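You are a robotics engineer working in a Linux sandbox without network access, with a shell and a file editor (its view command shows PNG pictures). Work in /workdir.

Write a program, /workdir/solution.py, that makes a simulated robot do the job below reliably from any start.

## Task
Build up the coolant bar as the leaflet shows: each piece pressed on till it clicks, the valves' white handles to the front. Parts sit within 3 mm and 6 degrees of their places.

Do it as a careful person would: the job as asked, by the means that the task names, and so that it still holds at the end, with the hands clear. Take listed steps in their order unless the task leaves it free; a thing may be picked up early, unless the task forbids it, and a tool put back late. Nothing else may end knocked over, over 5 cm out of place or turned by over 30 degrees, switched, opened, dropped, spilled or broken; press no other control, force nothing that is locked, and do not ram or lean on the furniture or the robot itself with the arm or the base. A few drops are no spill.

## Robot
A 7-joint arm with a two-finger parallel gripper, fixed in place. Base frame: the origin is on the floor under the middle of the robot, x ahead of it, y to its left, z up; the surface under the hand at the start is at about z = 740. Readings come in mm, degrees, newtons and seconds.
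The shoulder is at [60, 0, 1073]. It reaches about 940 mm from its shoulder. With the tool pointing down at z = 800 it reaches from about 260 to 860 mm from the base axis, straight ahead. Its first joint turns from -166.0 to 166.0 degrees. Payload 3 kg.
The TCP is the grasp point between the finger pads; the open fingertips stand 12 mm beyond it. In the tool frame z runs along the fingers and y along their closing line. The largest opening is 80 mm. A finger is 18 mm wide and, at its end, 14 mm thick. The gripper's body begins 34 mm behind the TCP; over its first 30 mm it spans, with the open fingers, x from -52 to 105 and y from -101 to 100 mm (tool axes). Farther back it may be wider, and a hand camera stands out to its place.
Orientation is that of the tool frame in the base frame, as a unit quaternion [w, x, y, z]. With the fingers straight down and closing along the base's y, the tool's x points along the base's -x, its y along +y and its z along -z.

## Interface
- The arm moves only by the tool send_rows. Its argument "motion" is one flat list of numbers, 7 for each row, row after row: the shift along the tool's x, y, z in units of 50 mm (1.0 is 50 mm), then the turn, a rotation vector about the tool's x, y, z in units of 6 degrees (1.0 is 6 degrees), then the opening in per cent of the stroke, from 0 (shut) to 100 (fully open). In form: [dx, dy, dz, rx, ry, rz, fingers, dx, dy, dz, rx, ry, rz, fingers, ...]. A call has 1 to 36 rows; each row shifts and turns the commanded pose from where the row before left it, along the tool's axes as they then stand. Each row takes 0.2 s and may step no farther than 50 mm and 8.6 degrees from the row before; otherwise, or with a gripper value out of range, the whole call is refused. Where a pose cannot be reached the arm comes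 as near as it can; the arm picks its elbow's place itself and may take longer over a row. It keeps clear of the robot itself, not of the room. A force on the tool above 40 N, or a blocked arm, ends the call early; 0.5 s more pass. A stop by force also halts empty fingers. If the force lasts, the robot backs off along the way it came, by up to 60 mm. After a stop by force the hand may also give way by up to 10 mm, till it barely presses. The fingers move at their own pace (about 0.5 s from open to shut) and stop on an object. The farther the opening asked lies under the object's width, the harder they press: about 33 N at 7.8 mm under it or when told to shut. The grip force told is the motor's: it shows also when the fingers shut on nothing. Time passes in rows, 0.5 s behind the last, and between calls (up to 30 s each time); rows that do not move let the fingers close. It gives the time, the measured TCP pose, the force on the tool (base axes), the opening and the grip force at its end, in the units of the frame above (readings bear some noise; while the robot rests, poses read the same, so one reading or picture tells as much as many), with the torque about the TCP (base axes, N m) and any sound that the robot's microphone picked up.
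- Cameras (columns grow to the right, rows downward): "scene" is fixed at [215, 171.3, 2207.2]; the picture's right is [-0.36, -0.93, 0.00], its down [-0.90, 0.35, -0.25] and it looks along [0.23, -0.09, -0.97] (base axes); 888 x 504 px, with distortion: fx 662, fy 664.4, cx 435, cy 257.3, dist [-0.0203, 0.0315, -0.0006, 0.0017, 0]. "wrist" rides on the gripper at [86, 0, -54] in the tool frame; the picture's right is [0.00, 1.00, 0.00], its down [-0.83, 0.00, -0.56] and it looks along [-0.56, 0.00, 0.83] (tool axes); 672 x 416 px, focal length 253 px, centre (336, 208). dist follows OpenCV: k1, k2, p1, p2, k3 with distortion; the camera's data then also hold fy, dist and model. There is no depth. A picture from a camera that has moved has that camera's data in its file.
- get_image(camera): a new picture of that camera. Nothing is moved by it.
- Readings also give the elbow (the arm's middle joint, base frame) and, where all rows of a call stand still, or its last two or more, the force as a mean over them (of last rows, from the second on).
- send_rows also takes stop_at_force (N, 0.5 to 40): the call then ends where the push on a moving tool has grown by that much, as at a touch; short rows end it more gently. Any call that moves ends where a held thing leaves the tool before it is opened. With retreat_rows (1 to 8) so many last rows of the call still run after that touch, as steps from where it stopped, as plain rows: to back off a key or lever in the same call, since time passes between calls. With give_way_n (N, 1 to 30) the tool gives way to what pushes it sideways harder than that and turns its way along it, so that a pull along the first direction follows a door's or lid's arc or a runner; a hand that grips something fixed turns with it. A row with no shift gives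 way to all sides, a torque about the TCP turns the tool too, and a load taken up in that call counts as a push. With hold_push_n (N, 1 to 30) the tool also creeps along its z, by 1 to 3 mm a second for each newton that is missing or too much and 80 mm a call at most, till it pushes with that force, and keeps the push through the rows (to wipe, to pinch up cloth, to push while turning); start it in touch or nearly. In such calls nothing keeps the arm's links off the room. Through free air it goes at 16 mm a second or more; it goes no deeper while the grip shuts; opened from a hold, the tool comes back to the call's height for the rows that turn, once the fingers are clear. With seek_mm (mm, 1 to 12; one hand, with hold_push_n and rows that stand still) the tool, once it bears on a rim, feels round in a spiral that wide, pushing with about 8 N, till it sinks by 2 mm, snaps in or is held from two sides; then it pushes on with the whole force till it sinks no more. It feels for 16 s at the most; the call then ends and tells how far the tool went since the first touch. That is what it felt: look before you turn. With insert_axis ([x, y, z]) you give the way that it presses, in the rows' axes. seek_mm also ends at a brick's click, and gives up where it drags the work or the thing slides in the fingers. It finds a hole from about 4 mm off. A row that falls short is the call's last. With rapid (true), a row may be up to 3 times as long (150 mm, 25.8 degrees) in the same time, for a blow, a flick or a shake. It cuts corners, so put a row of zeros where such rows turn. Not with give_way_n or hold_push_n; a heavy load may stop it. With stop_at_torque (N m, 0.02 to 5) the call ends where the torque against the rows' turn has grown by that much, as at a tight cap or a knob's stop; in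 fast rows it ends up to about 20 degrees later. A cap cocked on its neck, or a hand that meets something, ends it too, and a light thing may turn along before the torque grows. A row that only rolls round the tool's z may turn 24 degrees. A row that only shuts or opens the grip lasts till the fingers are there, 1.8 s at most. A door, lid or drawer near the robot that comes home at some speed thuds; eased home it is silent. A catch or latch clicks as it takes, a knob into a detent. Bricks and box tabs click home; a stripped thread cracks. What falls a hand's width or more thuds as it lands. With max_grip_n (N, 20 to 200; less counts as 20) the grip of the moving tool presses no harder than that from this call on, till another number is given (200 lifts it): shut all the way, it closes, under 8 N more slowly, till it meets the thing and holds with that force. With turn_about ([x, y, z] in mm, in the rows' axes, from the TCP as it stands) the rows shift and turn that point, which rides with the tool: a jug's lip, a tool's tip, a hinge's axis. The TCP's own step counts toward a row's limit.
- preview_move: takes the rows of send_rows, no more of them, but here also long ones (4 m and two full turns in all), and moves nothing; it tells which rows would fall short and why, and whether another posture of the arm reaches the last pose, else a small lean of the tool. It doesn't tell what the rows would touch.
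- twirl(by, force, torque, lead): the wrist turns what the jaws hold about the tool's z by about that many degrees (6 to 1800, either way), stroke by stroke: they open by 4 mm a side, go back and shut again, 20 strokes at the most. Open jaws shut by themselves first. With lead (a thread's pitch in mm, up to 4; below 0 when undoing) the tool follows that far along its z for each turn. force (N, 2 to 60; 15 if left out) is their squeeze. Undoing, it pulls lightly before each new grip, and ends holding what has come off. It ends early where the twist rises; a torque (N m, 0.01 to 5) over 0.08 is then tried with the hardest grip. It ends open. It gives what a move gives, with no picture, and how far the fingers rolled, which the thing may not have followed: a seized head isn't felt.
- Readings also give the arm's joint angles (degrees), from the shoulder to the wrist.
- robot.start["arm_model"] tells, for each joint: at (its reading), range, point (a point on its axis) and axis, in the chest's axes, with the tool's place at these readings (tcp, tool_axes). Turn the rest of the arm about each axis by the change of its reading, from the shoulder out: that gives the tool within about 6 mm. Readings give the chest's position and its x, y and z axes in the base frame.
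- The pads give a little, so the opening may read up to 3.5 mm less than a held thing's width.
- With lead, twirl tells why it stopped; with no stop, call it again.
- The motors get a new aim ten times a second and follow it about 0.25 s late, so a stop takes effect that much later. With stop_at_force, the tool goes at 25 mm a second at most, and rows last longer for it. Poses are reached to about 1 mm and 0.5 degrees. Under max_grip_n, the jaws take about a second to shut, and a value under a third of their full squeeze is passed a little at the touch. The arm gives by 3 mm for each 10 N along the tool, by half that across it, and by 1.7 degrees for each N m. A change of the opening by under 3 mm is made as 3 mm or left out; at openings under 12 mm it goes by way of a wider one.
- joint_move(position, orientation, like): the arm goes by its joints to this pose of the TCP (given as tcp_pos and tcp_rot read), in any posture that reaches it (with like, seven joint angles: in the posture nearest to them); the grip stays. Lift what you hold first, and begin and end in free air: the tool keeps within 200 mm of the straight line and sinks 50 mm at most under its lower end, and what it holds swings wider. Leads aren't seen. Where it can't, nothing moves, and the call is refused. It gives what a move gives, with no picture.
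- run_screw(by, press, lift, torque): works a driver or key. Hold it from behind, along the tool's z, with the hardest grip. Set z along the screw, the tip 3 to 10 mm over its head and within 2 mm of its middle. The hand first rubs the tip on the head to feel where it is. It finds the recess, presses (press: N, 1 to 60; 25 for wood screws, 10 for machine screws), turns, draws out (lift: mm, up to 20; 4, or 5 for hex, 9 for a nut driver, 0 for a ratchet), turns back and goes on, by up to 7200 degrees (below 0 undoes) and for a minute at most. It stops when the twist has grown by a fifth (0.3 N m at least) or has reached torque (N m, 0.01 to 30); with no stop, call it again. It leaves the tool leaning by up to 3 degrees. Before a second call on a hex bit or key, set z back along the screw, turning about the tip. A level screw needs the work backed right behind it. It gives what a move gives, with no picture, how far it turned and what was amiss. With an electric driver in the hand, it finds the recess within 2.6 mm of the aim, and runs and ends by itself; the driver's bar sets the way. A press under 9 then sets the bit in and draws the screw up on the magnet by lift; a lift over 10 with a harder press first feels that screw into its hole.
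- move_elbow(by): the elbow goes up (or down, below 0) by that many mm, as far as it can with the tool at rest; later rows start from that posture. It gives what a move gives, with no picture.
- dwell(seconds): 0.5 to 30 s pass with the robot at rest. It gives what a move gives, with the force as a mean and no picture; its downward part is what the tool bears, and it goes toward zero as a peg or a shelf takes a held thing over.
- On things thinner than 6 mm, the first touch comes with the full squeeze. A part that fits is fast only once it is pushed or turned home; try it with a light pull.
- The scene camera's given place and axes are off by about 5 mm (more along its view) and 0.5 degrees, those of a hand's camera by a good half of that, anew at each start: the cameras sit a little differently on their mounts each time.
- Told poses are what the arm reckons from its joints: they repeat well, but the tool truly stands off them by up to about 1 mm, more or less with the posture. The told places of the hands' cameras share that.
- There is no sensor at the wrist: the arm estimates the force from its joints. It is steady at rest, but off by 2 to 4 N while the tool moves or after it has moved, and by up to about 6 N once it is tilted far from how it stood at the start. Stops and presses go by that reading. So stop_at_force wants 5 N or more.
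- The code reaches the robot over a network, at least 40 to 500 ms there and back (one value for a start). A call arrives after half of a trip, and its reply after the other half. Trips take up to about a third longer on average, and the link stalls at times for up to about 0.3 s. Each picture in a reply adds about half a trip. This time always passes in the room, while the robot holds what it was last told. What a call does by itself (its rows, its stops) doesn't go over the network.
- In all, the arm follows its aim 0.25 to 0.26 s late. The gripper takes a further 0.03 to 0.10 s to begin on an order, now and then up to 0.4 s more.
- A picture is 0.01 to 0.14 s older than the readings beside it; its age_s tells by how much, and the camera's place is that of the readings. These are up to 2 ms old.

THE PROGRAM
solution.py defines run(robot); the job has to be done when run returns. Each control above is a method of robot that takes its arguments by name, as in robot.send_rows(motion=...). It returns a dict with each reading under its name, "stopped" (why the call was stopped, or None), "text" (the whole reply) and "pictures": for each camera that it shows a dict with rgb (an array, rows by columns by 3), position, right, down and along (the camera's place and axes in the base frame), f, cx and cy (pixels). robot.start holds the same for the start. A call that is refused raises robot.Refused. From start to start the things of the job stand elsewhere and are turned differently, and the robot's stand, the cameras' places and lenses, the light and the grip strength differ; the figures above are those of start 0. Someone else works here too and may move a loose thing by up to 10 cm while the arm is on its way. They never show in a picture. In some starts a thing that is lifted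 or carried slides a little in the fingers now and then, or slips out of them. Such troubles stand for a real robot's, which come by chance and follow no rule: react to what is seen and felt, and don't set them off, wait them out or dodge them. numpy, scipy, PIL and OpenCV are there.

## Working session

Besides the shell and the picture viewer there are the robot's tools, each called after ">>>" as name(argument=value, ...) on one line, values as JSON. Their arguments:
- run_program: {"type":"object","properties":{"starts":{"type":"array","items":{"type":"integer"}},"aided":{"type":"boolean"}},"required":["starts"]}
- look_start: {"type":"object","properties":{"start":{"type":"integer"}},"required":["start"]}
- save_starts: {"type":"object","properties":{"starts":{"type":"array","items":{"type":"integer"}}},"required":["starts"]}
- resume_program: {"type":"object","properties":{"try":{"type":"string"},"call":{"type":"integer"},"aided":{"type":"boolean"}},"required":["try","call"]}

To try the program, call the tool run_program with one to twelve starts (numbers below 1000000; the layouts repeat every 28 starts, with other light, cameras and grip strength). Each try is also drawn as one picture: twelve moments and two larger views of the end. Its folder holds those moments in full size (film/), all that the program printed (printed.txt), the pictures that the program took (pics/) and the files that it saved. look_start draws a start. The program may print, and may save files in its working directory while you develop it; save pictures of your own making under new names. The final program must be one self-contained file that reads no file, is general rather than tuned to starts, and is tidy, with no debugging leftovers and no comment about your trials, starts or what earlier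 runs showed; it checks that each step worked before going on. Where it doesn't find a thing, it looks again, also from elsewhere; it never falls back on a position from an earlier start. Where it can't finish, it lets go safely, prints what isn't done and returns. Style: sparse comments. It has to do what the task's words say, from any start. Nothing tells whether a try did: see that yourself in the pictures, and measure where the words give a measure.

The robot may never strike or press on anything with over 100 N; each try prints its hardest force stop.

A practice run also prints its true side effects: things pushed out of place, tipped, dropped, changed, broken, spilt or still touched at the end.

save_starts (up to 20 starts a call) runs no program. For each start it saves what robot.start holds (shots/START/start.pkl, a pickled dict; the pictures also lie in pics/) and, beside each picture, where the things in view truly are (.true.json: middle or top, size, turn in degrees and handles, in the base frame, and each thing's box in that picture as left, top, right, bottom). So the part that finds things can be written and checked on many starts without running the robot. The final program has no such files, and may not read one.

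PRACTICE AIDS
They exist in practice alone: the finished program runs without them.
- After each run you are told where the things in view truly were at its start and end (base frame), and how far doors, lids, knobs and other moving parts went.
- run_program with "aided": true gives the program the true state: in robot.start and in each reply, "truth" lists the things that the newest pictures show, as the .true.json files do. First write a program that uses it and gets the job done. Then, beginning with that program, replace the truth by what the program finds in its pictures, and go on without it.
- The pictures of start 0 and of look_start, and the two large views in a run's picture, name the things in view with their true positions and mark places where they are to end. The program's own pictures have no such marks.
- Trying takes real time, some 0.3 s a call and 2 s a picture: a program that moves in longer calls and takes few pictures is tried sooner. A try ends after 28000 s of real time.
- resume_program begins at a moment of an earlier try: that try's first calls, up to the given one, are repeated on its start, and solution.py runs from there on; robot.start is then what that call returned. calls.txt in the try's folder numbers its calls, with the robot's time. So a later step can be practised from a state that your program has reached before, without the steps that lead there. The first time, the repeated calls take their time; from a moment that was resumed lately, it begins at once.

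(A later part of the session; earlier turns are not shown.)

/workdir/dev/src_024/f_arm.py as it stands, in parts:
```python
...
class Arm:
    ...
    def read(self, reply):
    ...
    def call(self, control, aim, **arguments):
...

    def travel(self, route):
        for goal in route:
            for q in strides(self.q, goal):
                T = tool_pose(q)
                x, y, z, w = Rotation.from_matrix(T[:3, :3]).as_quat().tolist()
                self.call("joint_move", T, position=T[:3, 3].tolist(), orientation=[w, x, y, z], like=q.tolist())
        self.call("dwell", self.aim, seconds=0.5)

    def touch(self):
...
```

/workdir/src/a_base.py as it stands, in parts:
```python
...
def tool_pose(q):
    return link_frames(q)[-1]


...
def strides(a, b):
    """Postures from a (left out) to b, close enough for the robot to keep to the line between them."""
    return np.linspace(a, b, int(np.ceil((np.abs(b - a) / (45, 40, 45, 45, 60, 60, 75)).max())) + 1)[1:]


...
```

```bash
cd /workdir; cat src/e_plan.py; cat src/a_base.py
```

```text
# ---------------------------------------------------------------- planning

def lattice(x, y, z, step):
    """Points over the faces of a box."""
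    P = corners(*[np.linspace(a, b, int(np.ceil((b - a) / step)) + 1) for a, b in (x, y, z)])
    return P[((P == P.min(0)) | (P == P.max(0))).any(1)]


def spheres(radius, *points):
    P = np.concatenate(points)
    return np.column_stack([P, np.full(len(P), radius)])


def carried(T, balls):
    centres = apply(T, balls[..., :3])
    return np.concatenate([centres, np.broadcast_to(balls[..., 3:], centres.shape[:-1] + (1,))], -1)


def girth(z):
    """Points round a finger's shank, at some height in the tool's frame."""
    half, inner, outer = (np.interp(z, (-26, -24, -4), ends) for ends in ((10.5, 10.5, 9), (1, 12, 4), (27, 27, 17)))
    P = lattice((-half, half), (inner, outer), (z, z), 4.5 if z > -25 else 7)
    return P[(np.abs(P[:, 0]) == half) | (P[:, 1] == outer) | (z < -25)]


FINGER = spheres(0, lattice((-9, 9), (0, 14), (-6, 12.5), 4.7), *map(girth, (-4, -8, -12, -16, -20, -24, -27, -34)))
PALM = np.concatenate([
    spheres(4, lattice((-14.5, 14.5), (-28, 28), (-37, -37), 7.5), lattice((-51, -28), (-15, 15), (-90, -47), 12),
            apply(CAMERA, lattice((-11, 11), (-11, 11), (-22, -2), 11))),
    spheres(9, corners((-10, 0, 10), np.r_[-87:-30:11, 32:88:11], (-41,)), np.linspace((25, 0, -98), (92, 0, -70), 7)),
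    spheres(24, corners((0,), np.linspace(-82, 82, 13), (-62,))),
    spheres(40, corners((0,), np.linspace(-74, 74, 7), (-92, -130))),
    spheres(56, corners((0,), (0,), (-150, -190, -230, -270)))])
HAND = np.concatenate([FINGER, FINGER * (1, -1, 1, 1), PALM])
SPREAD = np.outer(np.repeat([0.5, -0.5, 0], [len(FINGER), len(FINGER), len(PALM)]), (0, 1, 0, 0))
ARM = {2: spheres(65, [(82, 0, 0), (0, 0, -80)]), 3: spheres(65, [(-80, 95, 0)]),
       4: np.r_[spheres(62, [(0, 50, 0), (0, 0, -220)]), spheres(48, [(0, 55, -175), (0, 80, -125), (0, 80, -70)])],
       5: spheres(62, [(0, 0, 0), (80, 30, 0), (80, -10, 0)])}
DOWN = np.diag([-1.0, 1.0, -1.0])
FAR, NEAR, LIFT = 115.0, 55.0, 60.0


def hand(opening):
    return HAND + np.multiply.outer(opening, SPREAD)


def hull(shape):
    """Spheres that cover a part."""
    return np.column_stack([shape.centres, np.linalg.norm(shape.halves, axis=1)])


def backed(T, mm):
    return shifted(T, -np.asarray(mm, float)[..., None] * T[..., :3, 2])


def camera_at(position, bearing, pitch):
    """Tool pose whose camera looks along a bearing, and downward by pitch."""
    R = turn(EZ, bearing) @ turn(EY, pitch - 55.8) @ DOWN
    return pose(R, position - R @ CAMERA[:3, 3])


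def vantage(point, bearing, pitch, distance):
    return camera_at(point - distance * turn(EZ, bearing) @ turn(EY, pitch) @ EX, bearing, pitch)


def seats(name):
    """Where a part can be gripped: the height on its axis, the width there, the spins that fit, and a cost."""
    length = PARTS[name].length
    ball = (length - 6.6, 18.6, None, 0.8)
    more = {"cap": [(10.5, 25.3, None, 0.5), (20.5, 20.2, None, 2)], "rose": [(33.5, 33.4, None, 0)],
            "jet": [(10.5, 25.3, None, 0.5), (29, 16.6, None, 4)], "fan": [(34, 7.6, (0, 180), 0)],
            "valve": [(28, 22.4, np.r_[60:121:15, 240:301:15], 0), ball],
            "pipe": [(6.5 + rise, 25.3, None, rise / 150) for rise in np.arange(PITCH, length - 25, PITCH)] + [ball]}
    return [(6.5, 25.3, None, 0)] + more[kind(name)]


def strain(Q, T):
    """How awkward postures are: near a stop, twisted or nearly singular."""
    rest = np.array([heading(T[:3, 3]), 0, 0, 110, 0, 70, -45])
    stops = ((2 * Q - JOINT_LOW - JOINT_HIGH) / (JOINT_HIGH - JOINT_LOW)) ** 10
    comfort = ((Q - rest) / 100) ** 2 * (0.4, 0.1, 0.4, 0.1, 0.2, 0.1, 0.05)
    weakest = np.linalg.svd(jacobian(link_frames(Q)), compute_uv=False)[:, -1]
    return (2 * stops + comfort).sum(1) + (0.12 / weakest) ** 2


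def slant(rows, width):
    """Cost of tool poses, given by their third rows, for leaning; infinite where the hand would meet the bench."""
    tilt, cant = np.degrees(np.arccos(np.clip(-rows[:, 2], -1, 1))), np.degrees(np.arcsin(np.clip(rows[:, 1], -1, 1)))
    costs = 0.7 * (tilt / 45) ** 2 + (tilt / 90) ** 6 + (cant / 20) ** 2
    costs[(tilt > 100) | (np.abs(cant) > 38)] = np.inf
    able, balls = np.flatnonzero(np.isfinite(costs)), hand(width)
    lowest = (rows[able, :3] @ balls[:, :3].T - balls[:, 3]).min(1) + rows[able, 3]
    costs[able[lowest < BENCH + 0.8]] = np.inf
    return costs


def overreach(tools):
    return np.where(stretch(tools) < 717, np.maximum(stretch(tools) - 680, 0) / 16, np.inf)


def tightness(room):
    return np.where(room > 0.8, 2.5 * np.exp(-room / 2.5), np.inf)


@dataclass
class Stance:
    """A tool pose at a part, with the postures backed off from it and lifted from it."""
    T: np.ndarray
    back: np.ndarray
    up: np.ndarray
    cost: float


@dataclass
class Plan:
    """How to take a part (grip is the tool's pose in the part's frame) and where to bring it."""
    grip: np.ndarray
    width: float
    opening: float
    start: Stance
    end: Stance
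    cost: float


class Planner:
    def __init__(self, scene, arm):
        self.scene, self.arm, self.random, self.refused = scene, arm, np.random.default_rng(0), []

    def room(self, balls, bodies, cap=12.0, floor=BENCH):
        """Least gap between sets of spheres and their surroundings, up to a cap."""
        P, r = balls[..., :3].reshape(-1, 3), balls[..., 3].ravel()
        column = np.hypot(P[:, 0] - SHOULDER[0], P[:, 1]) - 130 + 3 * np.maximum(P[:, 2] - SHOULDER[2] - 70, 0)
        gap = np.minimum(P[:, 2] - floor, column)
        for distance, top, face in self.scene.heaps:
            low = np.flatnonzero(P[:, 2] - r < top + cap)
            away = np.maximum(distance[self.scene.cell(P[low])], P[low, 2] - top)
            gap[low] = np.minimum(gap[low], away if face is None else np.maximum(away, P[low] @ face[:3] + face[3]))
        centre = (P.min(0) + P.max(0)) / 2
        extent = np.linalg.norm(P.max(0) - centre) + r.max() + cap
        for body in bodies:
            if np.linalg.norm(body.middle - centre) < extent + body.shape.span:
                X = apply(body.T, body.shape.points)
                near = np.flatnonzero(P[:, 2] - r < X[:, 2].max() + cap)
                outside = np.maximum(X.min(0) - P[near], P[near] - X.max(0)).max(1)
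                near = near[outside < r[near] + cap]
                gap[near] = np.minimum(gap[near], body.distance(P[near]))
        return np.minimum((gap - r).reshape(balls.shape[:-1]).min(-1), cap)

    def arm_room(self, Q, bodies):
        frames = link_frames(Q)
        return self.room(np.concatenate([carried(frames[i], balls) for i, balls in ARM.items()], -2), bodies, 60)

    def posture(self, T, paths, bodies):
        """The easiest posture at T from which the arm can follow these paths: its cost, itself and the paths' ends."""
        Q = postures(T)
        if len(Q):
            room = self.arm_room(Q, bodies)
            costs = strain(Q, T) + 2 * np.exp(-room.clip(0) / 15) + 0.15 * (((Q - self.arm.q) / 100) ** 2).sum(1)
            costs += sum(3.0 * (np.abs(Q - q).max(1) < 20) for q in self.refused)
            costs[room < 10] = np.inf
            for i in np.argsort(costs)[:13:4]:
                if costs[i] < 14:
                    tracks = [follow(Q[i], path) for path in paths]
                    if all(t is not None and self.arm_room(t, bodies).min() > 10 for t in tracks):
                        return costs[i], Q[i], [track[-1] for track in tracks]
        return None

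    def stance(self, T, width, opening, part, bodies, onward=None):
        """Checks that the hand can come to T, leave it upward or backward, and go on to another pose."""
        backs, ups = line(T, backed(T, FAR), 12), line(T, shifted(T, LIFT * EZ), 12)
        paths = [backs[1::2], ups] if onward is None else [backs[1::2], line(T, onward, 10, 8)]
        room = min(self.room(carried(backs, hand(opening)), bodies + [part]).min(),
                   self.room(carried(paths[1], hand(width)), bodies).min())
        found = room > 0.8 and self.posture(T, paths, bodies + [part])
        if not found:
            return None
        return Stance(T, *found[2], found[0] + 0.5 * tightness(room))

    def holds(self, name, goals):
        """Ways to hold a part where it is, each as cost, tool pose, grip, width and opening."""
        body, bodies, found = self.scene.things[name], self.scene.others(name), []
        lies = np.unique(np.array([T[2] for _, T in goals]).round(2), axis=0)
        fees = [min(c for c, T in goals if np.abs(T[2] - lie).max() < 0.011) for lie in lies]
        step = 7.5 if np.linalg.norm(body.middle - SHOULDER) < 915 else 3.75
        ways = [(height * EZ, *seat, np.arange(-180, 180, step), 0) for height, *seat in seats(name)]
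        if name in self.scene.mounted and kind(name) == "valve":  # by the handle, if a pipe is in the way
            ways.append(((0, -26, 28), 6.2, (90, 270), 4, np.arange(-90, 91, step), 0))
        if body.shape.length < 62:  # end to end, if it lies crosswise at the edge of reach
            ways.append((body.shape.middle, body.shape.length, None, 8, (-90, 90), 90))
        for point, width, spins, cost, leans, roll in ways:
            if spins is None:
                spins = heading(body.T[2, :2]) + np.arange(0, 360, 2 * step if abs(body.T[2, 2]) > 0.7 else step)
            spin, lean, depth = corners(spins, leans, (3, 6, 8.5)).T
            grips = backed(pose(turn(EZ, spin) @ turn(EY, lean) @ DOWN @ turn(EZ, roll), point), depth)
            tools = body.T @ grips
            grips = grips if keyed(name) else pose(turn(EZ, -spin)) @ grips
            costs = cost + 0.7 * ((depth - 3) / 5.5) ** 2 + np.interp(lean, (0, 40, 110, 130), (0, 1.5, 1.5, 0))
            costs += slant(tools[:, 2], width) + overreach(tools)
            keep = np.flatnonzero(np.isfinite(costs))
            costs[keep] += np.min([fee + slant(lie @ grips[keep], width) for fee, lie in zip(fees, lies)], 0)
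            keep = np.flatnonzero(np.isfinite(costs))
            _, first, same = np.unique(grips[keep].round(2).reshape(-1, 16), axis=0, return_index=True,
                                       return_inverse=True)
            own = np.array([body.shape.distances(balls[:, :3]).min(1) - balls[:, 3]
                            for balls in carried(grips[keep[first]], hand(width))]).reshape(len(first), len(HAND))
            pads, palm = own[:, :-len(PALM)].min(1), own[:, -len(PALM):].min(1)
            costs[keep] += np.where(pads > -0.9, tightness(palm), np.inf)[same.ravel()]
            keep = np.flatnonzero(np.isfinite(costs))
            for batch in (keep[i:i + 150] for i in range(0, len(keep), 150)):
                for gap, extra in ((5.5, 0), (2.8, 0.8)):
                    room = self.room(carried(tools[batch], hand(width + 2 * gap)), bodies, 9)
                    found += [(c, tools[i], grips[i], width, width + 2 * gap)
                              for c, i in zip(costs[batch] + extra + tightness(room), batch) if np.isfinite(c)]
        return found

    def landing(self, name, grip, width, opening, goals):
        """The best of these (cost, pose) goals for a part in the hand."""
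        bodies = self.scene.others(name)
        places = np.array([T for _, T in goals])
        costs = np.array([c for c, _ in goals]) + slant((places @ grip)[:, 2], width) + overreach(places @ grip)
        able = np.flatnonzero(np.isfinite(costs))
        if len(able):
            costs[able] += tightness(self.room(carried(places[able] @ grip, hand(opening)), bodies)) - costs.min()
        best = None
        for i in np.argsort(costs):
            if costs[i] + 0.8 > (best.cost if best else 30):
                break
            stance = self.stance(places[i] @ grip, width, opening, Body(PARTS[name], places[i]), bodies)
            if stance:
                stance.cost += costs[i]
                best = stance if best is None or stance.cost < best.cost else best
        return best

    def parking(self, name, grip=None):
        """Goals on a free stretch of the bench, from which a part is easy to take. For one in hand, any will do."""
        scene, goals = self.scene, []
        aside = np.abs(wrap(heading(scene.grid) - heading(scene.things["bar"].middle)))
        merit = np.minimum(scene.space(name), 110) - 0.3 * (np.abs(np.linalg.norm(scene.grid, axis=-1) - 520) + aside)
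        for _ in range(2):
            spot = scene.grid.reshape(-1, 3)[merit.argmax()]
            merit[np.linalg.norm(scene.grid - spot, axis=-1) < 130] = -np.inf
            for R in resting(name):
                if R[2, 2] > 0.9 and PARTS[name].length < 110:
                    goals += [(0, laid(PARTS[name], turn(EZ, yaw), spot, BENCH)) for yaw in range(0, 360, 30)]
                elif abs(R[2, 2]) < 0.9:
                    cost = 2 + 3 * (angle(R[:, 2], -spot) / 90) ** 2
                    for flip in (0,) if kind(name) == "valve" else (0, 180):
                        goals.append((cost, laid(PARTS[name], R @ turn(EZ, flip), spot, BENCH)))
            for yaw in range(0, 360, 30) if grip is not None else ():
                T = laid(PARTS[name], turn(EZ, yaw) @ DOWN @ grip[:3, :3].T, spot, BENCH)
                goals.append((12, shifted(T, max(BENCH + 16 - (T @ grip)[2, 3], 0) * EZ)))
        return goals

    def plan(self, name, goals=None, nudge=None, like=None, shun=()):
        """A way to bring a part to one of the goals, or, with nudge, to move it by that much without lifting it."""
        part, bodies = self.scene.things[name], self.scene.others(name)
        holds = self.holds(name, goals or [(0, nudge @ part.T)])
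        if not holds:
            return None
        tools, costs = np.array([h[1] for h in holds]), np.array([h[0] for h in holds])

        def alike(T, mm, degrees):
            return ((np.linalg.norm(tools[:, :3, 3] - T[:3, 3], axis=1) < mm)
                    & (angle(tools[:, :3, 2], T[:3, 2]) < degrees) & (angle(tools[:, :3, 0], T[:3, 0]) < degrees))

        if like is not None:
            costs -= 2.0 * alike(like, 12, 12)
        for T in shun:
            costs += 3.0 * alike(T, 15, 25)
        best, landings, done, budget = None, {}, np.zeros(len(holds), bool), 600
        for i in np.argsort(costs):
            _, T, grip, width, opening = holds[i]
            key = (grip.round(2).tobytes(), opening)
            if budget < 0 or best and costs[i] + 1.5 > best.cost:
                break
            if done[i] or landings.get(key, True) is None:
                continue
            start = end = self.stance(T, width, opening, part, bodies, None if nudge is None else nudge @ T)
            budget -= 1
            if start and nudge is None:
                if key not in landings:
                    landings[key] = self.landing(name, grip, width, opening, goals)
                    budget -= 8
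                end = landings[key]
< truncated lines 287-297 >
...self.scene.things[name], self.scene.others(name)
        steps, yaw = np.arange(5, reach + 1, 5.0), heading(part.T[:3, 2])
        upright = abs(part.T[2, 2]) > 0.7
        bearings = yaw + (np.arange(0, 360, 30) if upright else np.r_[0, 7, -7, 180, 187, 173])
        shifts = steps[:, None] * level(bearings)[:, None]
        room = self.room(carried(shifted(part.T, shifts), spheres(0, PROBES[name][0])), bodies, 2, -np.inf)
        free = np.cumprod(room > np.minimum(room[:, :1].max(), 1.5) - 1, 1)
        way, step = np.nonzero(free * (steps % 15 == 0) * (steps > 15))
        shifts, ease = shifts[way, step], np.full(len(way), -8.0)
        for (height, width, spins, _), across in itertools.product(seats(name), range(0, 360, 45 if upright else 180)):
            if spins is None and len(way):
                tools = pose(turn(EZ, yaw + across) @ DOWN, apply(part.T, height * EZ) + 4 * EZ + shifts)
                ease = np.maximum(ease, self.room(carried(tools, hand(width + 8)), bodies, 18, -np.inf))
        space = self.scene.space(name)[self.scene.cell(part.middle + shifts)]
        merit = ease + 0.1 * np.minimum(space, 60) - 0.03 * steps[step] - 2 * (way % 3 > 0) * (not upright)
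        merit -= 0.1 * np.maximum(np.linalg.norm(part.middle + shifts - SHOULDER, axis=1) - 850, 0)
        return shifts[np.argsort(-merit)]

    def pushers(self, name, way, on_top):
        """Ways to set a fingertip behind an edge of a part, or on its crest, each as cost, tool pose and opening."""
        part, bodies, found = self.scene.things[name], self.scene.others(name), []
        X, side = apply(part.T, part.shape.points), np.cross(EZ, way)
        along, crest = X @ way, X[X[:, 2].argmax()]
        spots = [(0, crest + 6 * way)] if on_top else []
        for height in () if on_top else np.arange(X[:, 2].min() + 2.5, crest[2] - 3.5, 3)[:8]:
            front = along[X[:, 2] > height - 1.5].min() - 3
            if along[X[:, 2] > height + 3].min() < front + 13:
                spots.append(((height - BENCH) / 12, front * way + (part.middle @ side) * side + height * EZ))
        yaw, roll, pitch = corners(range(0, 360, 90), (0, 15, -15, 30, -30), (0, 20, -20)).T
        R = turn(way, roll) @ turn(side, pitch) @ turn(EZ, heading(way) + yaw) @ DOWN
        for (cost, spot), opening in itertools.product(spots, (0, 80)):
            ends = corners((-9, 9), (opening / 2 or -14, opening / 2 + 14), (0,))
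            tips = (np.sign(R[:, :, 1] @ -way)[:, None, None] * ends + 12.5 * EZ) @ R.swapaxes(1, 2)
            lead = np.outer((tips @ way).max(1), way) + np.outer((tips @ side).mean(1), side)
            tools = pose(R, spot - lead - np.outer(tips[..., 2].min(1), EZ))
            room = self.room(carried(tools, hand(opening)), bodies + [part] * (not on_top))
            costs = cost + (np.abs(roll) + np.abs(pitch)) / 20 + tightness(room) + overreach(tools)
            found += [(c, T, opening) for c, T, y in zip(costs, tools, yaw) if c < np.inf and (y % 180 or not opening)]
        return sorted(found, key=lambda pusher: pusher[0])

    def shove(self, name, on_top):
        """A way to slide a part into the open with a fingertip."""
        part, bodies, pushers, budget = self.scene.things[name], self.scene.others(name), {}, 150
        for shift in self.slides(name, 45 if on_top else 160):
            key, found = round(heading(shift)), []
            if key not in pushers:
                pushers[key] = self.pushers(name, unit(shift), on_top)
            for cost, T, opening in pushers[key][:60]:
                if budget <= 0 or len(found) == 6:
                    break
                onward = shifted(T, shift)
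                if self.room(carried(line(T, onward, 10), hand(opening)), bodies).min() > 1.5:
                    start = self.stance(shifted(T, 3 * on_top * EZ), opening, opening, part, bodies, onward)
                    end = start and self.stance(onward, opening, opening, self.scene.things["bar"], bodies)
                    budget -= 1
                    if end:
                        found.append(Plan(inverse(part.T) @ T, 0, opening, start, end, cost + start.cost + end.cost))
            if found:
                return min(found, key=lambda plan: plan.cost)
        return None

    def route(self, start, goal, balls, bodies, leeway=0):
        """Postures that lead from one posture to another, clear of everything. With leeway they go higher."""
        def rooms(Q):
            tools = tool_pose(Q)
            return np.minimum(self.room(carried(tools, balls), bodies, 30), self.arm_room(Q, bodies)), tools[:, :3, 3]

        ends, places = rooms(np.array([start, goal]))

        def clear(a, b):
            room, at = rooms(np.linspace(a, b, int(np.abs(b - a).max() / 2) + 2))
            needed = (ends - 2 + 0.12 * np.linalg.norm(at[:, None] - places, axis=-1)).min(1)
            return (room > np.minimum(needed, 26)).all()

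        def raised(q, effort):
            T = tool_pose(q)
            rise = 55 * EZ - self.random.uniform(0, 45) * level(heading(T[:3, 3]) + self.random.normal(0, 50))
            track = follow(q, line(T, shifted(T, effort * rise), 40))
            if track is not None:
                return track[-1]
            change = effort * (np.array([0, -9, 0, 4, 0, 0, 0]) + self.random.normal(0, 2, 7))
            return np.clip(q + change, JOINT_LOW + 5, JOINT_HIGH - 5)

        if not leeway and len(strides(start, goal)) < 3 and clear(start, goal):
            return [goal]
        for rise in (20, 60, 110, 170, 240) if leeway < 2 else ():
            stops = arched(start, goal, rise + 90 * leeway)
            if all(map(clear, [start] + stops, stops)):
                return stops
        firsts, lasts = [[start]], [[goal]]
        for effort in np.minimum(np.arange(1, 20, 0.5), 5):
            for mine, theirs in ((firsts, lasts), (lasts, firsts)):
                branch = mine[self.random.integers(len(mine)) if effort > 3 else 0]
                via = raised(branch[-1], effort * self.random.uniform(0.5, 1.2))
                if clear(branch[-1], via):
                    mine.append(branch + [via])
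                    for other in theirs[:1] + theirs[1:][-2:]:
                        if clear(via, other[-1]):
                            stops = mine[-1] + other[::-1]
                            return (stops if mine is firsts else stops[::-1])[1:]
        raise Trouble("no clear way for the arm")
"""Builds up the coolant bar: cap, valves, pipes and nozzles, in the leaflet's order.

Lengths are in mm and angles in degrees. A pose is a 4 x 4 matrix in the base frame.
"""
import copy
import itertools
from dataclasses import dataclass

import cv2
import numpy as np
from scipy import ndimage
from scipy.spatial.transform import Rotation

BENCH = 740.0
EX, EY, EZ = np.eye(3)


class Trouble(Exception):
    """A step did not work out."""


class Refusal(Trouble):
    """The robot would not make a move."""


# ---------------------------------------------------------------- geometry

def unit(v):
    v = np.asarray(v, float)
    return v / np.maximum(np.linalg.norm(v, axis=-1, keepdims=True), 1e-12)


def turn(axis, degrees):
    angle = np.radians(np.asarray(degrees, float))
    return Rotation.from_rotvec(unit(axis) * angle[..., None]).as_matrix()


def pose(R=np.eye(3), p=(0, 0, 0)):
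    R, p = np.asarray(R, float), np.asarray(p, float)
    T = np.zeros(np.broadcast_shapes(R.shape[:-2], p.shape[:-1]) + (4, 4))
    T[..., :3, :3], T[..., :3, 3], T[..., 3, 3] = R, p, 1
    return T


def inverse(T):
    R = np.swapaxes(T[..., :3, :3], -1, -2)
    return pose(R, -(R @ T[..., :3, 3:])[..., 0])


def rigid(T):
    """A pose freed of rounding errors, which would grow from one fit to the next."""
    return pose(Rotation.from_matrix(T[:3, :3]).as_matrix(), T[:3, 3])


def apply(T, points):
    points = np.asarray(points, float)
    if points.ndim == 1:
        return T[..., :3, :3] @ points + T[..., :3, 3]
    return points @ np.swapaxes(T[..., :3, :3], -1, -2) + T[..., None, :3, 3]


def shifted(T, by):
    return pose(T[..., :3, :3], T[..., :3, 3] + by)


def turned(T, R, about):
    return pose(R, about - R @ about) @ T


def twist(x):
    """Pose from a shift and a rotation vector in degrees."""
    return pose(Rotation.from_rotvec(x[3:], degrees=True).as_matrix(), x[:3])


def rotvec(R):
    return Rotation.from_matrix(R).as_rotvec(degrees=True)


def apart(A, B):
    """Distance and angle between two poses."""
    return np.linalg.norm(A[:3, 3] - B[:3, 3]), np.linalg.norm(rotvec(A[:3, :3].T @ B[:3, :3]))


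def angle(a, b):
    return np.degrees(np.arccos(np.clip((unit(a) * unit(b)).sum(-1), -1, 1)))


def heading(v):
    return np.degrees(np.arctan2(v[..., 1], v[..., 0]))


def level(degrees):
    a = np.radians(np.asarray(degrees, float))
    return np.stack([np.cos(a), np.sin(a), 0 * a], -1)


def wrap(degrees):
    return (degrees + 180) % 360 - 180


def swing(a, b):
    """The smallest rotation that takes direction a to direction b."""
    return turn(np.cross(a, b) + 1e-9 * EX, angle(a, b))


def line(A, B, mm, degrees=6):
    """Poses from A (left out) to B, in even steps."""
    shift, rot = apart(A, B)
    t = np.linspace(0, 1, int(max(1, np.ceil(shift / mm), np.ceil(rot / degrees))) + 1)[1:, None]
    steps = Rotation.from_rotvec(t * rotvec(A[:3, :3].T @ B[:3, :3]), degrees=True).as_matrix()
    return pose(A[:3, :3] @ steps, A[:3, 3] + t * (B[:3, 3] - A[:3, 3]))


def corners(x, y, z):
    return np.array(list(itertools.product(x, y, z)), float)


# ---------------------------------------------------------------- kinematics

SHOULDER = np.array([60.0, 0.0, 1073.0])
JOINT_LOW = np.array([-164.0, -99, -164, 6, -164, -33, -209])
JOINT_HIGH = np.array([164.0, 99, 164, 174, 164, 179, 119])
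JOINT_SIGN = np.array([1, 1, 1, -1, 1, -1, 1])
JOINT_ZERO = np.array([0, 0, 0, 0, 0, 180, 45])
LINKS = [(0, 0, 0), (0, -90, 0), (0, 90, 316), (82.5, 90, 0), (-82.5, -90, 384), (0, 90, 0), (88, 90, 0)]
TOOL = pose(turn(EZ, 135), (0, 0, 207))


def link_frames(q):
    """Frames of the seven links, then of the tool, for joint readings q."""
    theta = np.radians(np.asarray(q, float) * JOINT_SIGN + JOINT_ZERO)
    T, frames = pose(p=SHOULDER), []
    for i, (a, alpha, d) in enumerate(LINKS):
        c, s = np.cos(theta[..., i]), np.sin(theta[..., i])
        ca, sa = np.cos(np.radians(alpha)), np.sin(np.radians(alpha))
        step = np.zeros(c.shape + (4, 4))
        step[..., 0, 0], step[..., 0, 1] = c, -s
        step[..., 1, 0], step[..., 1, 1], step[..., 1, 2] = s * ca, c * ca, -sa
        step[..., 2, 0], step[..., 2, 1], step[..., 2, 2] = s * sa, c * sa, ca
        step[..., :, 3] = a, -sa * d, ca * d, 1
        T = T @ step
        frames.append(T)
    return frames + [T @ TOOL]


def tool_pose(q):
    return link_frames(q)[-1]


def joint_room(q):
    return np.minimum(q - JOINT_LOW, JOINT_HIGH - q).min(-1)


def postures(T):
    """Joint readings that reach tool pose T, sampled along the last joint."""
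    T7 = T @ inverse(TOOL)
    q7 = np.radians(np.tile(np.arange(-160, 161, 2.0), 2))
    branch = np.repeat([1, -1], len(q7) // 2)
    x6 = np.cos(q7)[:, None] * T7[:3, 0] - np.sin(q7)[:, None] * T7[:3, 1]
    y6 = -T7[:3, 2]
    back = SHOULDER - (T7[:3, 3] - 88 * x6)
    upper, fore = np.hypot(316, 82.5), np.hypot(384, 82.5)
    with np.errstate(invalid="ignore"):
        q4 = np.arccos((upper ** 2 + fore ** 2 - (back ** 2).sum(1)) / (2 * upper * fore))
        q4 += np.arctan2(384, 82.5) + np.arctan2(316, 82.5) - 2 * np.pi
        across = 82.5 - 82.5 * np.cos(q4) - 316 * np.sin(q4)
        along = 82.5 * np.sin(q4) - 316 * np.cos(q4) - 384
        bx, by = (back * x6).sum(1), back @ y6
        q6 = np.arctan2(bx, by) + branch * np.arccos(along / np.hypot(bx, by))
    z5 = np.sin(q6)[:, None] * x6 + np.cos(q6)[:, None] * y6
    x5 = np.cos(q6)[:, None] * x6 - np.sin(q6)[:, None] * y6
    y5 = np.cross(z5, x5)
    q5 = np.arctan2(-(back * y5).sum(1) / across, (back * x5).sum(1) / across)
    x4 = np.cos(q5)[:, None] * x5 - np.sin(q5)[:, None] * y5
    x3 = np.cos(q4)[:, None] * x4 - np.sin(q4)[:, None] * z5
    z3 = np.sin(q4)[:, None] * x4 + np.cos(q4)[:, None] * z5
    y3 = np.cross(z3, x3)
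    found = []
    for s in (1, -1):
        q1, q2 = np.arctan2(s * z3[:, 1], s * z3[:, 0]), s * np.arccos(np.clip(z3[:, 2], -1, 1))
        q3 = np.arctan2(s * y3[:, 2], -s * x3[:, 2])
        found.append((np.degrees(np.c_[q1, q2, q3, q4, q5, q6, q7]) - JOINT_ZERO) * JOINT_SIGN)
    q = np.concatenate(found)
    q[:, 5] = wrap(q[:, 5])
    q = q[np.isfinite(q).all(1)]
    return q[joint_room(q) > 0]


def jacobian(frames):
    axes = np.stack([F[..., :3, 2] for F in frames[:7]], -2) * JOINT_SIGN[:, None]
    arms = frames[-1][..., None, :3, 3] - np.stack([F[..., :3, 3] for F in frames[:7]], -2)
    return np.swapaxes(np.concatenate([np.cross(axes, arms) / 300, axes], -1), -1, -2)


def stretch(tools):
    """Least distance from the shoulder to the wrist, for each tool pose."""
    x, y, z = np.moveaxis(apply(TOOL @ inverse(tools), SHOULDER), -1, 0)
    return np.hypot(np.hypot(x, y) - 88, z)


def strides(a, b):
    """Postures from a (left out) to b, close enough for the robot to keep to the line between them."""
    return np.linspace(a, b, int(np.ceil((np.abs(b - a) / (45, 40, 45, 45, 60, 60, 75)).max())) + 1)[1:]


def arched(a, b, rise):
    """Postures from a (left out) to b that lead the tool round the robot in an arch."""
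    t = np.linspace(0, 1, max(len(strides(a, b)), 2) + 2)[1:-1, None]
    ends = tool_pose(np.array([a, b]))[:, :3, 3]
    polar = np.c_[heading(ends), np.hypot(*ends[:, :2].T), ends[:, 2]]
    bearing, radius, height = (polar[0] + t * (polar[1] - polar[0])).T
    places = level(bearing) * radius[:, None] + (height[:, None] + rise * np.sin(np.pi * t) ** 0.3) * EZ
    Q = a + t * (b - a)
    for _ in range(12):
        frames = link_frames(Q)
        J, miss = jacobian(frames)[:, :3], (places - frames[-1][:, :3, 3])[..., None] / 300
        step = J.swapaxes(1, 2) @ np.linalg.solve(J @ J.swapaxes(1, 2) + 0.2 * np.eye(3), miss)
        Q = np.clip(Q + np.degrees(step[..., 0]), JOINT_LOW + 5, JOINT_HIGH - (5, 5, 5, 20, 5, 5, 5))
    return [*Q, b]


def follow(q, path):
    """Joint readings along a path of tool poses, or None where the arm would fall short."""
    track = []
    for T in path:
        before = q
        for _ in range(8):
            frames = link_frames(q)
            tool = frames[-1]
            miss = np.r_[(T - tool)[:3, 3] / 300, np.radians(rotvec(T[:3, :3] @ tool[:3, :3].T))]
            if np.abs(miss).max() < 1e-3:
                break
            J = jacobian(frames)
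            q = q + np.degrees(J.T @ np.linalg.solve(J @ J.T + 2e-4 * np.eye(6), miss))
        else:
            return None
        if joint_room(q) < 3 or q[3] < 36 or np.abs(q - before).max() > 25:
            return None
        track.append(q)
    return np.array(track)
```

```bash
cd /workdir; python3 - <<'EOF'
import re
p='src/f_arm.py'
s=open(p).read()
old='''    def travel(self, route):
        for goal in route:
            for q in strides(self.q, goal):
                T = tool_pose(q)
                x, y, z, w = Rotation.from_matrix(T[:3, :3]).as_quat().tolist()
                self.call("joint_move", T, position=T[:3, 3].tolist(), orientation=[w, x, y, z], like=q.tolist())
        self.call("dwell", self.aim, seconds=0.5)
'''
new='''    def stride(self, q, halvings=2):
        """Goes to a nearby posture by its joints; if the robot refuses, in shorter steps."""
        T = tool_pose(q)
        x, y, z, w = Rotation.from_matrix(T[:3, :3]).as_quat().tolist()
        try:
            self.call("joint_move", T, position=T[:3, 3].tolist(), orientation=[w, x, y, z], like=q.tolist())
        except Refusal:
            if not halvings:
                raise
            for stop in ((self.q + q) / 2, q):
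                self.stride(stop, halvings - 1)

    def travel(self, route):
        for goal in route:
            for q in strides(self.q, goal):
                self.stride(q)
        self.call("dwell", self.aim, seconds=0.5)
'''
assert old in s
open(p,'w').write(s.replace(old,new))
EOF
./mk.sh; cat dev/hook.py; sed -n 295,332p src/g_job.py; sed -n 283,300p src/e_plan.py
```

```text
2241 solution.py


# DEV HOOK
import pickle as _pk, time as _tm, traceback as _tb, os as _os
np.set_printoptions(precision=1, suppress=True, linewidth=200)
_TN = {'cap': 'blanking cap', 'jet': 'jet nozzle', 'fan': 'fan nozzle', 'rose': 'rose nozzle', **{f'{c} pipe': f'{c} jointed pipe' for c in ('long', 'short', 'medium')}}
class _D: log = None; truth = {}; t = 0; n = 0; depth = 0; calls = 0; job = None
def _log(*a): print(f'{_D.t:6.0f} c{_D.calls}', ' ' * _D.depth, *a, file=_D.log, flush=True)
class _Proxy:
    def __init__(s, r): s._r = r; s.start = r.start; s.Refused = r.Refused
    def __getattr__(s, k):
        f = getattr(s._r, k)
        def g(**a):
            try: o = f(**a)
            except s.Refused as e: _log(k, 'REFUSED', e, _D.job.arm.q, np.array(a.get('like', 0)), _D.job.arm.T[:3, 3], np.array(a.get('position', 0))); raise
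            _D.calls += 1; _D.t = o.get('time', _D.t)
            if k == 'get_image':
                _D.truth = {t['name']: t for t in o.get('truth', [])}; _D.n += 1; j = _D.job
                p = dict(o['pictures']['wrist']); p['rgb'] = cv2.imencode('.png', p['rgb'], [cv2.IMWRITE_PNG_COMPRESSION, 1])[1]
                _pk.dump(dict(pic=p, truth=_D.truth, width=j.arm.width, q=j.arm.q, things={n: b.T for n, b in j.things.items()}, mounted=set(j.mounted),
                              load=j.load and vars(j.load), lens=j.lens and vars(j.lens)), open(f'v{_D.n:03d}.pkl', 'wb'))
            else:
                h = [l for l in o['text'].splitlines() if l.startswith('heard')]
                if o.get('stopped') or h or _D.verbose: _log(k, 'stopped', o.get('stopped'), h, np.array(o['tcp_pos']) - _D.ref, o['force'], o['width'])
            return o
        return g
_D.verbose = False; _D.ref = np.zeros(3)
def _vs(name, T):
    t = _D.truth.get(_TN.get(name, name))
    if t is None: return ''
    P = PARTS[name].points; e = apply(T, (P.min(0) + P.max(0)) / 2) - t['centre']
    return f'err {e} tilt {angle(T[:3, 2], EZ):.1f}/{t["tilt"]}' + (f' yaw {wrap(heading(T[:3, 0]) - t["yaw"]):.0f}' if keyed(name) and t['tilt'] < 30 else '')
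def _stk(j, port):
    B = inverse(j.things['bar'].T); out = []
    for n in j.stack(port):
        T = B @ j.things[n].T; top = apply(T, EZ * (PARTS[n].length - 6.6)) - (PORTS[port], 0, 0); t = _D.truth.get(_TN.get(n, n))
        out.append(f'{n[:3]} top{top[:2]} lean{np.degrees(T[:2, 2])}' + (f' yaw{heading(T[:3, 0]):.0f}' if keyed(n) else '') + f' r{j.rise(n):.1f} m{j.misfit(n):.1f} ' + _vs(n, j.things[n].T))
    return ' | '.join(out)
def _wrap(cls, name, before=None, after=None):
    f = getattr(cls, name, None)
    if f is None: return
    def g(s, *a, **k):
        if before: _log(name, before(s, *a, **k))
        _D.depth += bool(before); t0 = _tm.process_time()
        try: r = f(s, *a, **k)
        except Trouble as e:
            if before: _log(name, 'TROUBLE', e)
            raise
        finally: _D.depth -= bool(before)
        _D.cpu = _tm.process_time() - t0
        if after: _log(name + ' ->', after(s, r, *a, **k))
        return r
    setattr(cls, name, g)
def _pl(s, p, name, *a, **k):
    if p is None: return f'{name} None {_D.cpu:.0f}s'
    return f'{name} c{p.cost:.1f}({p.start.cost:.1f},{p.end.cost:.1f}) lean{np.degrees(np.arctan2(p.grip[2, 0], -p.grip[2, 2])):.0f} z{p.grip[2, 3]:.0f} w{p.width:.0f}/{p.opening:.0f} tilt{angle(p.start.T[:3, 2], -EZ):.0f} {_D.cpu:.0f}s'
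def _pr(s, home): _D.verbose = True; _D.ref = home[:3, 3]; return f'tilt {angle(home[:3, 2], -EZ):.0f} dir {home[:2, 2]} q {s.q.round().astype(int)} idle {s.force}'
def _pe(s, r, home): _D.verbose = False; _D.ref = np.zeros(3); return f'{r} rot {rotvec(s.T[:3, :3] @ home[:3, :3].T)}'
def _ih(s, g, v):
    g, sh = g
    d = inverse(g) @ s.load.grip
    return f'v{_D.n} sh{sh:.2f} moved {d[:3, 3]} {rotvec(d[:3, :3])} ' + _vs(s.load.name, v.tool @ inverse(g))
_wrap(Planner, 'plan', after=_pl); _wrap(Arm, 'press', _pr, _pe)
for _n in ('take', 'trim', 'relocate', 'true_up', 'push'): _wrap(Job, _n, lambda s, n, *a, **k: n)
for _n in ('mount', 'park', 'first_survey', 'recover', 'loosen', 'withdraw'): _wrap(Job, _n, lambda s, *a: ' '.join(map(str, a)))
_wrap(Job, 'survey', lambda s, *a: '', lambda s, r, *a: f'v{_D.n} eye {s.lens.error * (1, 1, 1, 100, 100, 100)} missing {[n for n in PARTS if n not in s.things]} {_D.cpu:.0f}s')
_wrap(Job, 'watch', after=lambda s, r, n, *a: f'v{_D.n} ' + _vs(n, s.things[n].T))
_wrap(Job, 'close_on', after=lambda s, r, *a: f'w {s.arm.width} F {s.arm.force}')
_wrap(Job, 'in_hand', after=_ih); _wrap(Job, 'anchor', after=lambda s, r, *a: r)
_wrap(Job, 'fit_stack', after=lambda s, r, names, views, lift=0.3, **k: f'v{_D.n} n{len(views)} sh{(np.array(r) * 100).astype(int)} shift{views[-1].shift} ' + (_stk(s, PORT_OF[names[0]]) if lift > 1 or len(views) == 1 else ''))
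_wrap(Arm, 'touch', after=lambda s, r: f'{r} F {s.force}'); _wrap(Planner, 'shove', after=lambda s, p, n, top: p and f'top {top} open {p.opening} {p.start.T[:3, 3]} to {p.end.T[:3, 3]} tilt {angle(p.start.T[:3, 2], -EZ):.0f} {_D.cpu:.0f}s')
_init = Job.__init__
def _ini(s, r): _D.job = s; _init(s, r)
Job.__init__ = _ini
_run = run
def run(robot):
    _D.log = open('log.txt', 'w')
    try: _run(_Proxy(robot))
    except Exception: _log(_tb.format_exc()); print(_tb.format_exc()[-500:])
    j = _D.job; _log('END', sorted(j.mounted)); print('t', _D.t, 'mounted', len(j.mounted))
    _pk.dump(dict(heaps=j.scene.heaps, bench=j.scene.bench, g0=j.scene.grid[0, 0], things={n: b.T for n, b in j.things.items()}), open('scene.pkl', 'wb'))
    def anchor(self, view, port):
        """How far the hand truly is off its told place, judged by the bar and a stack on it."""
        bodies = [self.things[name] for name in ["bar"] + self.stack(port)]
        others = self.scene.others()
        if self.load:
            others.append(Body(PARTS[self.load.name], view.tool @ inverse(self.load.grip)))
        adjust([view], [(bodies, pose(), np.zeros(6))], others, (20, 14, 9, 6, 4, 3, 2), wobble=0.7)
        return view.shift

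    # ---- taking and putting

    def reach(self, T, name):
        self.arm.settle(backed(T, 24))
        for _ in range(3):
            self.arm.move(T, 5, stop_at_force=10)
            if apart(self.arm.T, T)[0] < (3 if self.arm.stopped else 1.6):
                return
            if self.arm.stopped:
                raise Trouble(f"the fingers met something on their way to the {name}")

    def close_on(self, name, plan, shift=np.zeros(3)):
        arm = self.arm
        arm.grip(plan.opening)
        self.reach(shifted(plan.start.T, -shift), name)
        arm.grip(0)
        if abs(arm.width - plan.width + 0.5) > 2.8:
            self.let_go(plan.opening)
            raise Trouble(f"the grip missed the {name}")

    def let_go(self, opening):
        self.arm.grip(opening)
        self.load = None
        self.arm.move(backed(self.arm.T, 25), 8)
        self.arm.toward(backed(self.arm.T, FAR - 25))

    def watch(self, name, plan):
        """Two pictures on the way in, to check a loose part and its neighbours."""
        self.arm.grip(plan.opening)
                if key not in landings:
                    landings[key] = self.landing(name, grip, width, opening, goals)
                    budget -= 8
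                end = landings[key]
            if start and end:
                cost = costs[i] + start.cost + (end.cost if nudge is None else 0)
                if best is None or cost < best.cost:
                    best = Plan(grip, width, opening, start, end, cost)
                done |= alike(T, 12, 10)
                budget -= 50
        return best

    def slides(self, name, reach):
        """Shifts that bring a part into the open, the best first. One that lies is only slid along its axis."""
        part, bodies = self.scene.things[name], self.scene.others(name)
        steps, yaw = np.arange(5, reach + 1, 5.0), heading(part.T[:3, 2])
        upright = abs(part.T[2, 2]) > 0.7
        bearings = yaw + (np.arange(0, 360, 30) if upright else np.r_[0, 7, -7, 180, 187, 173])
```

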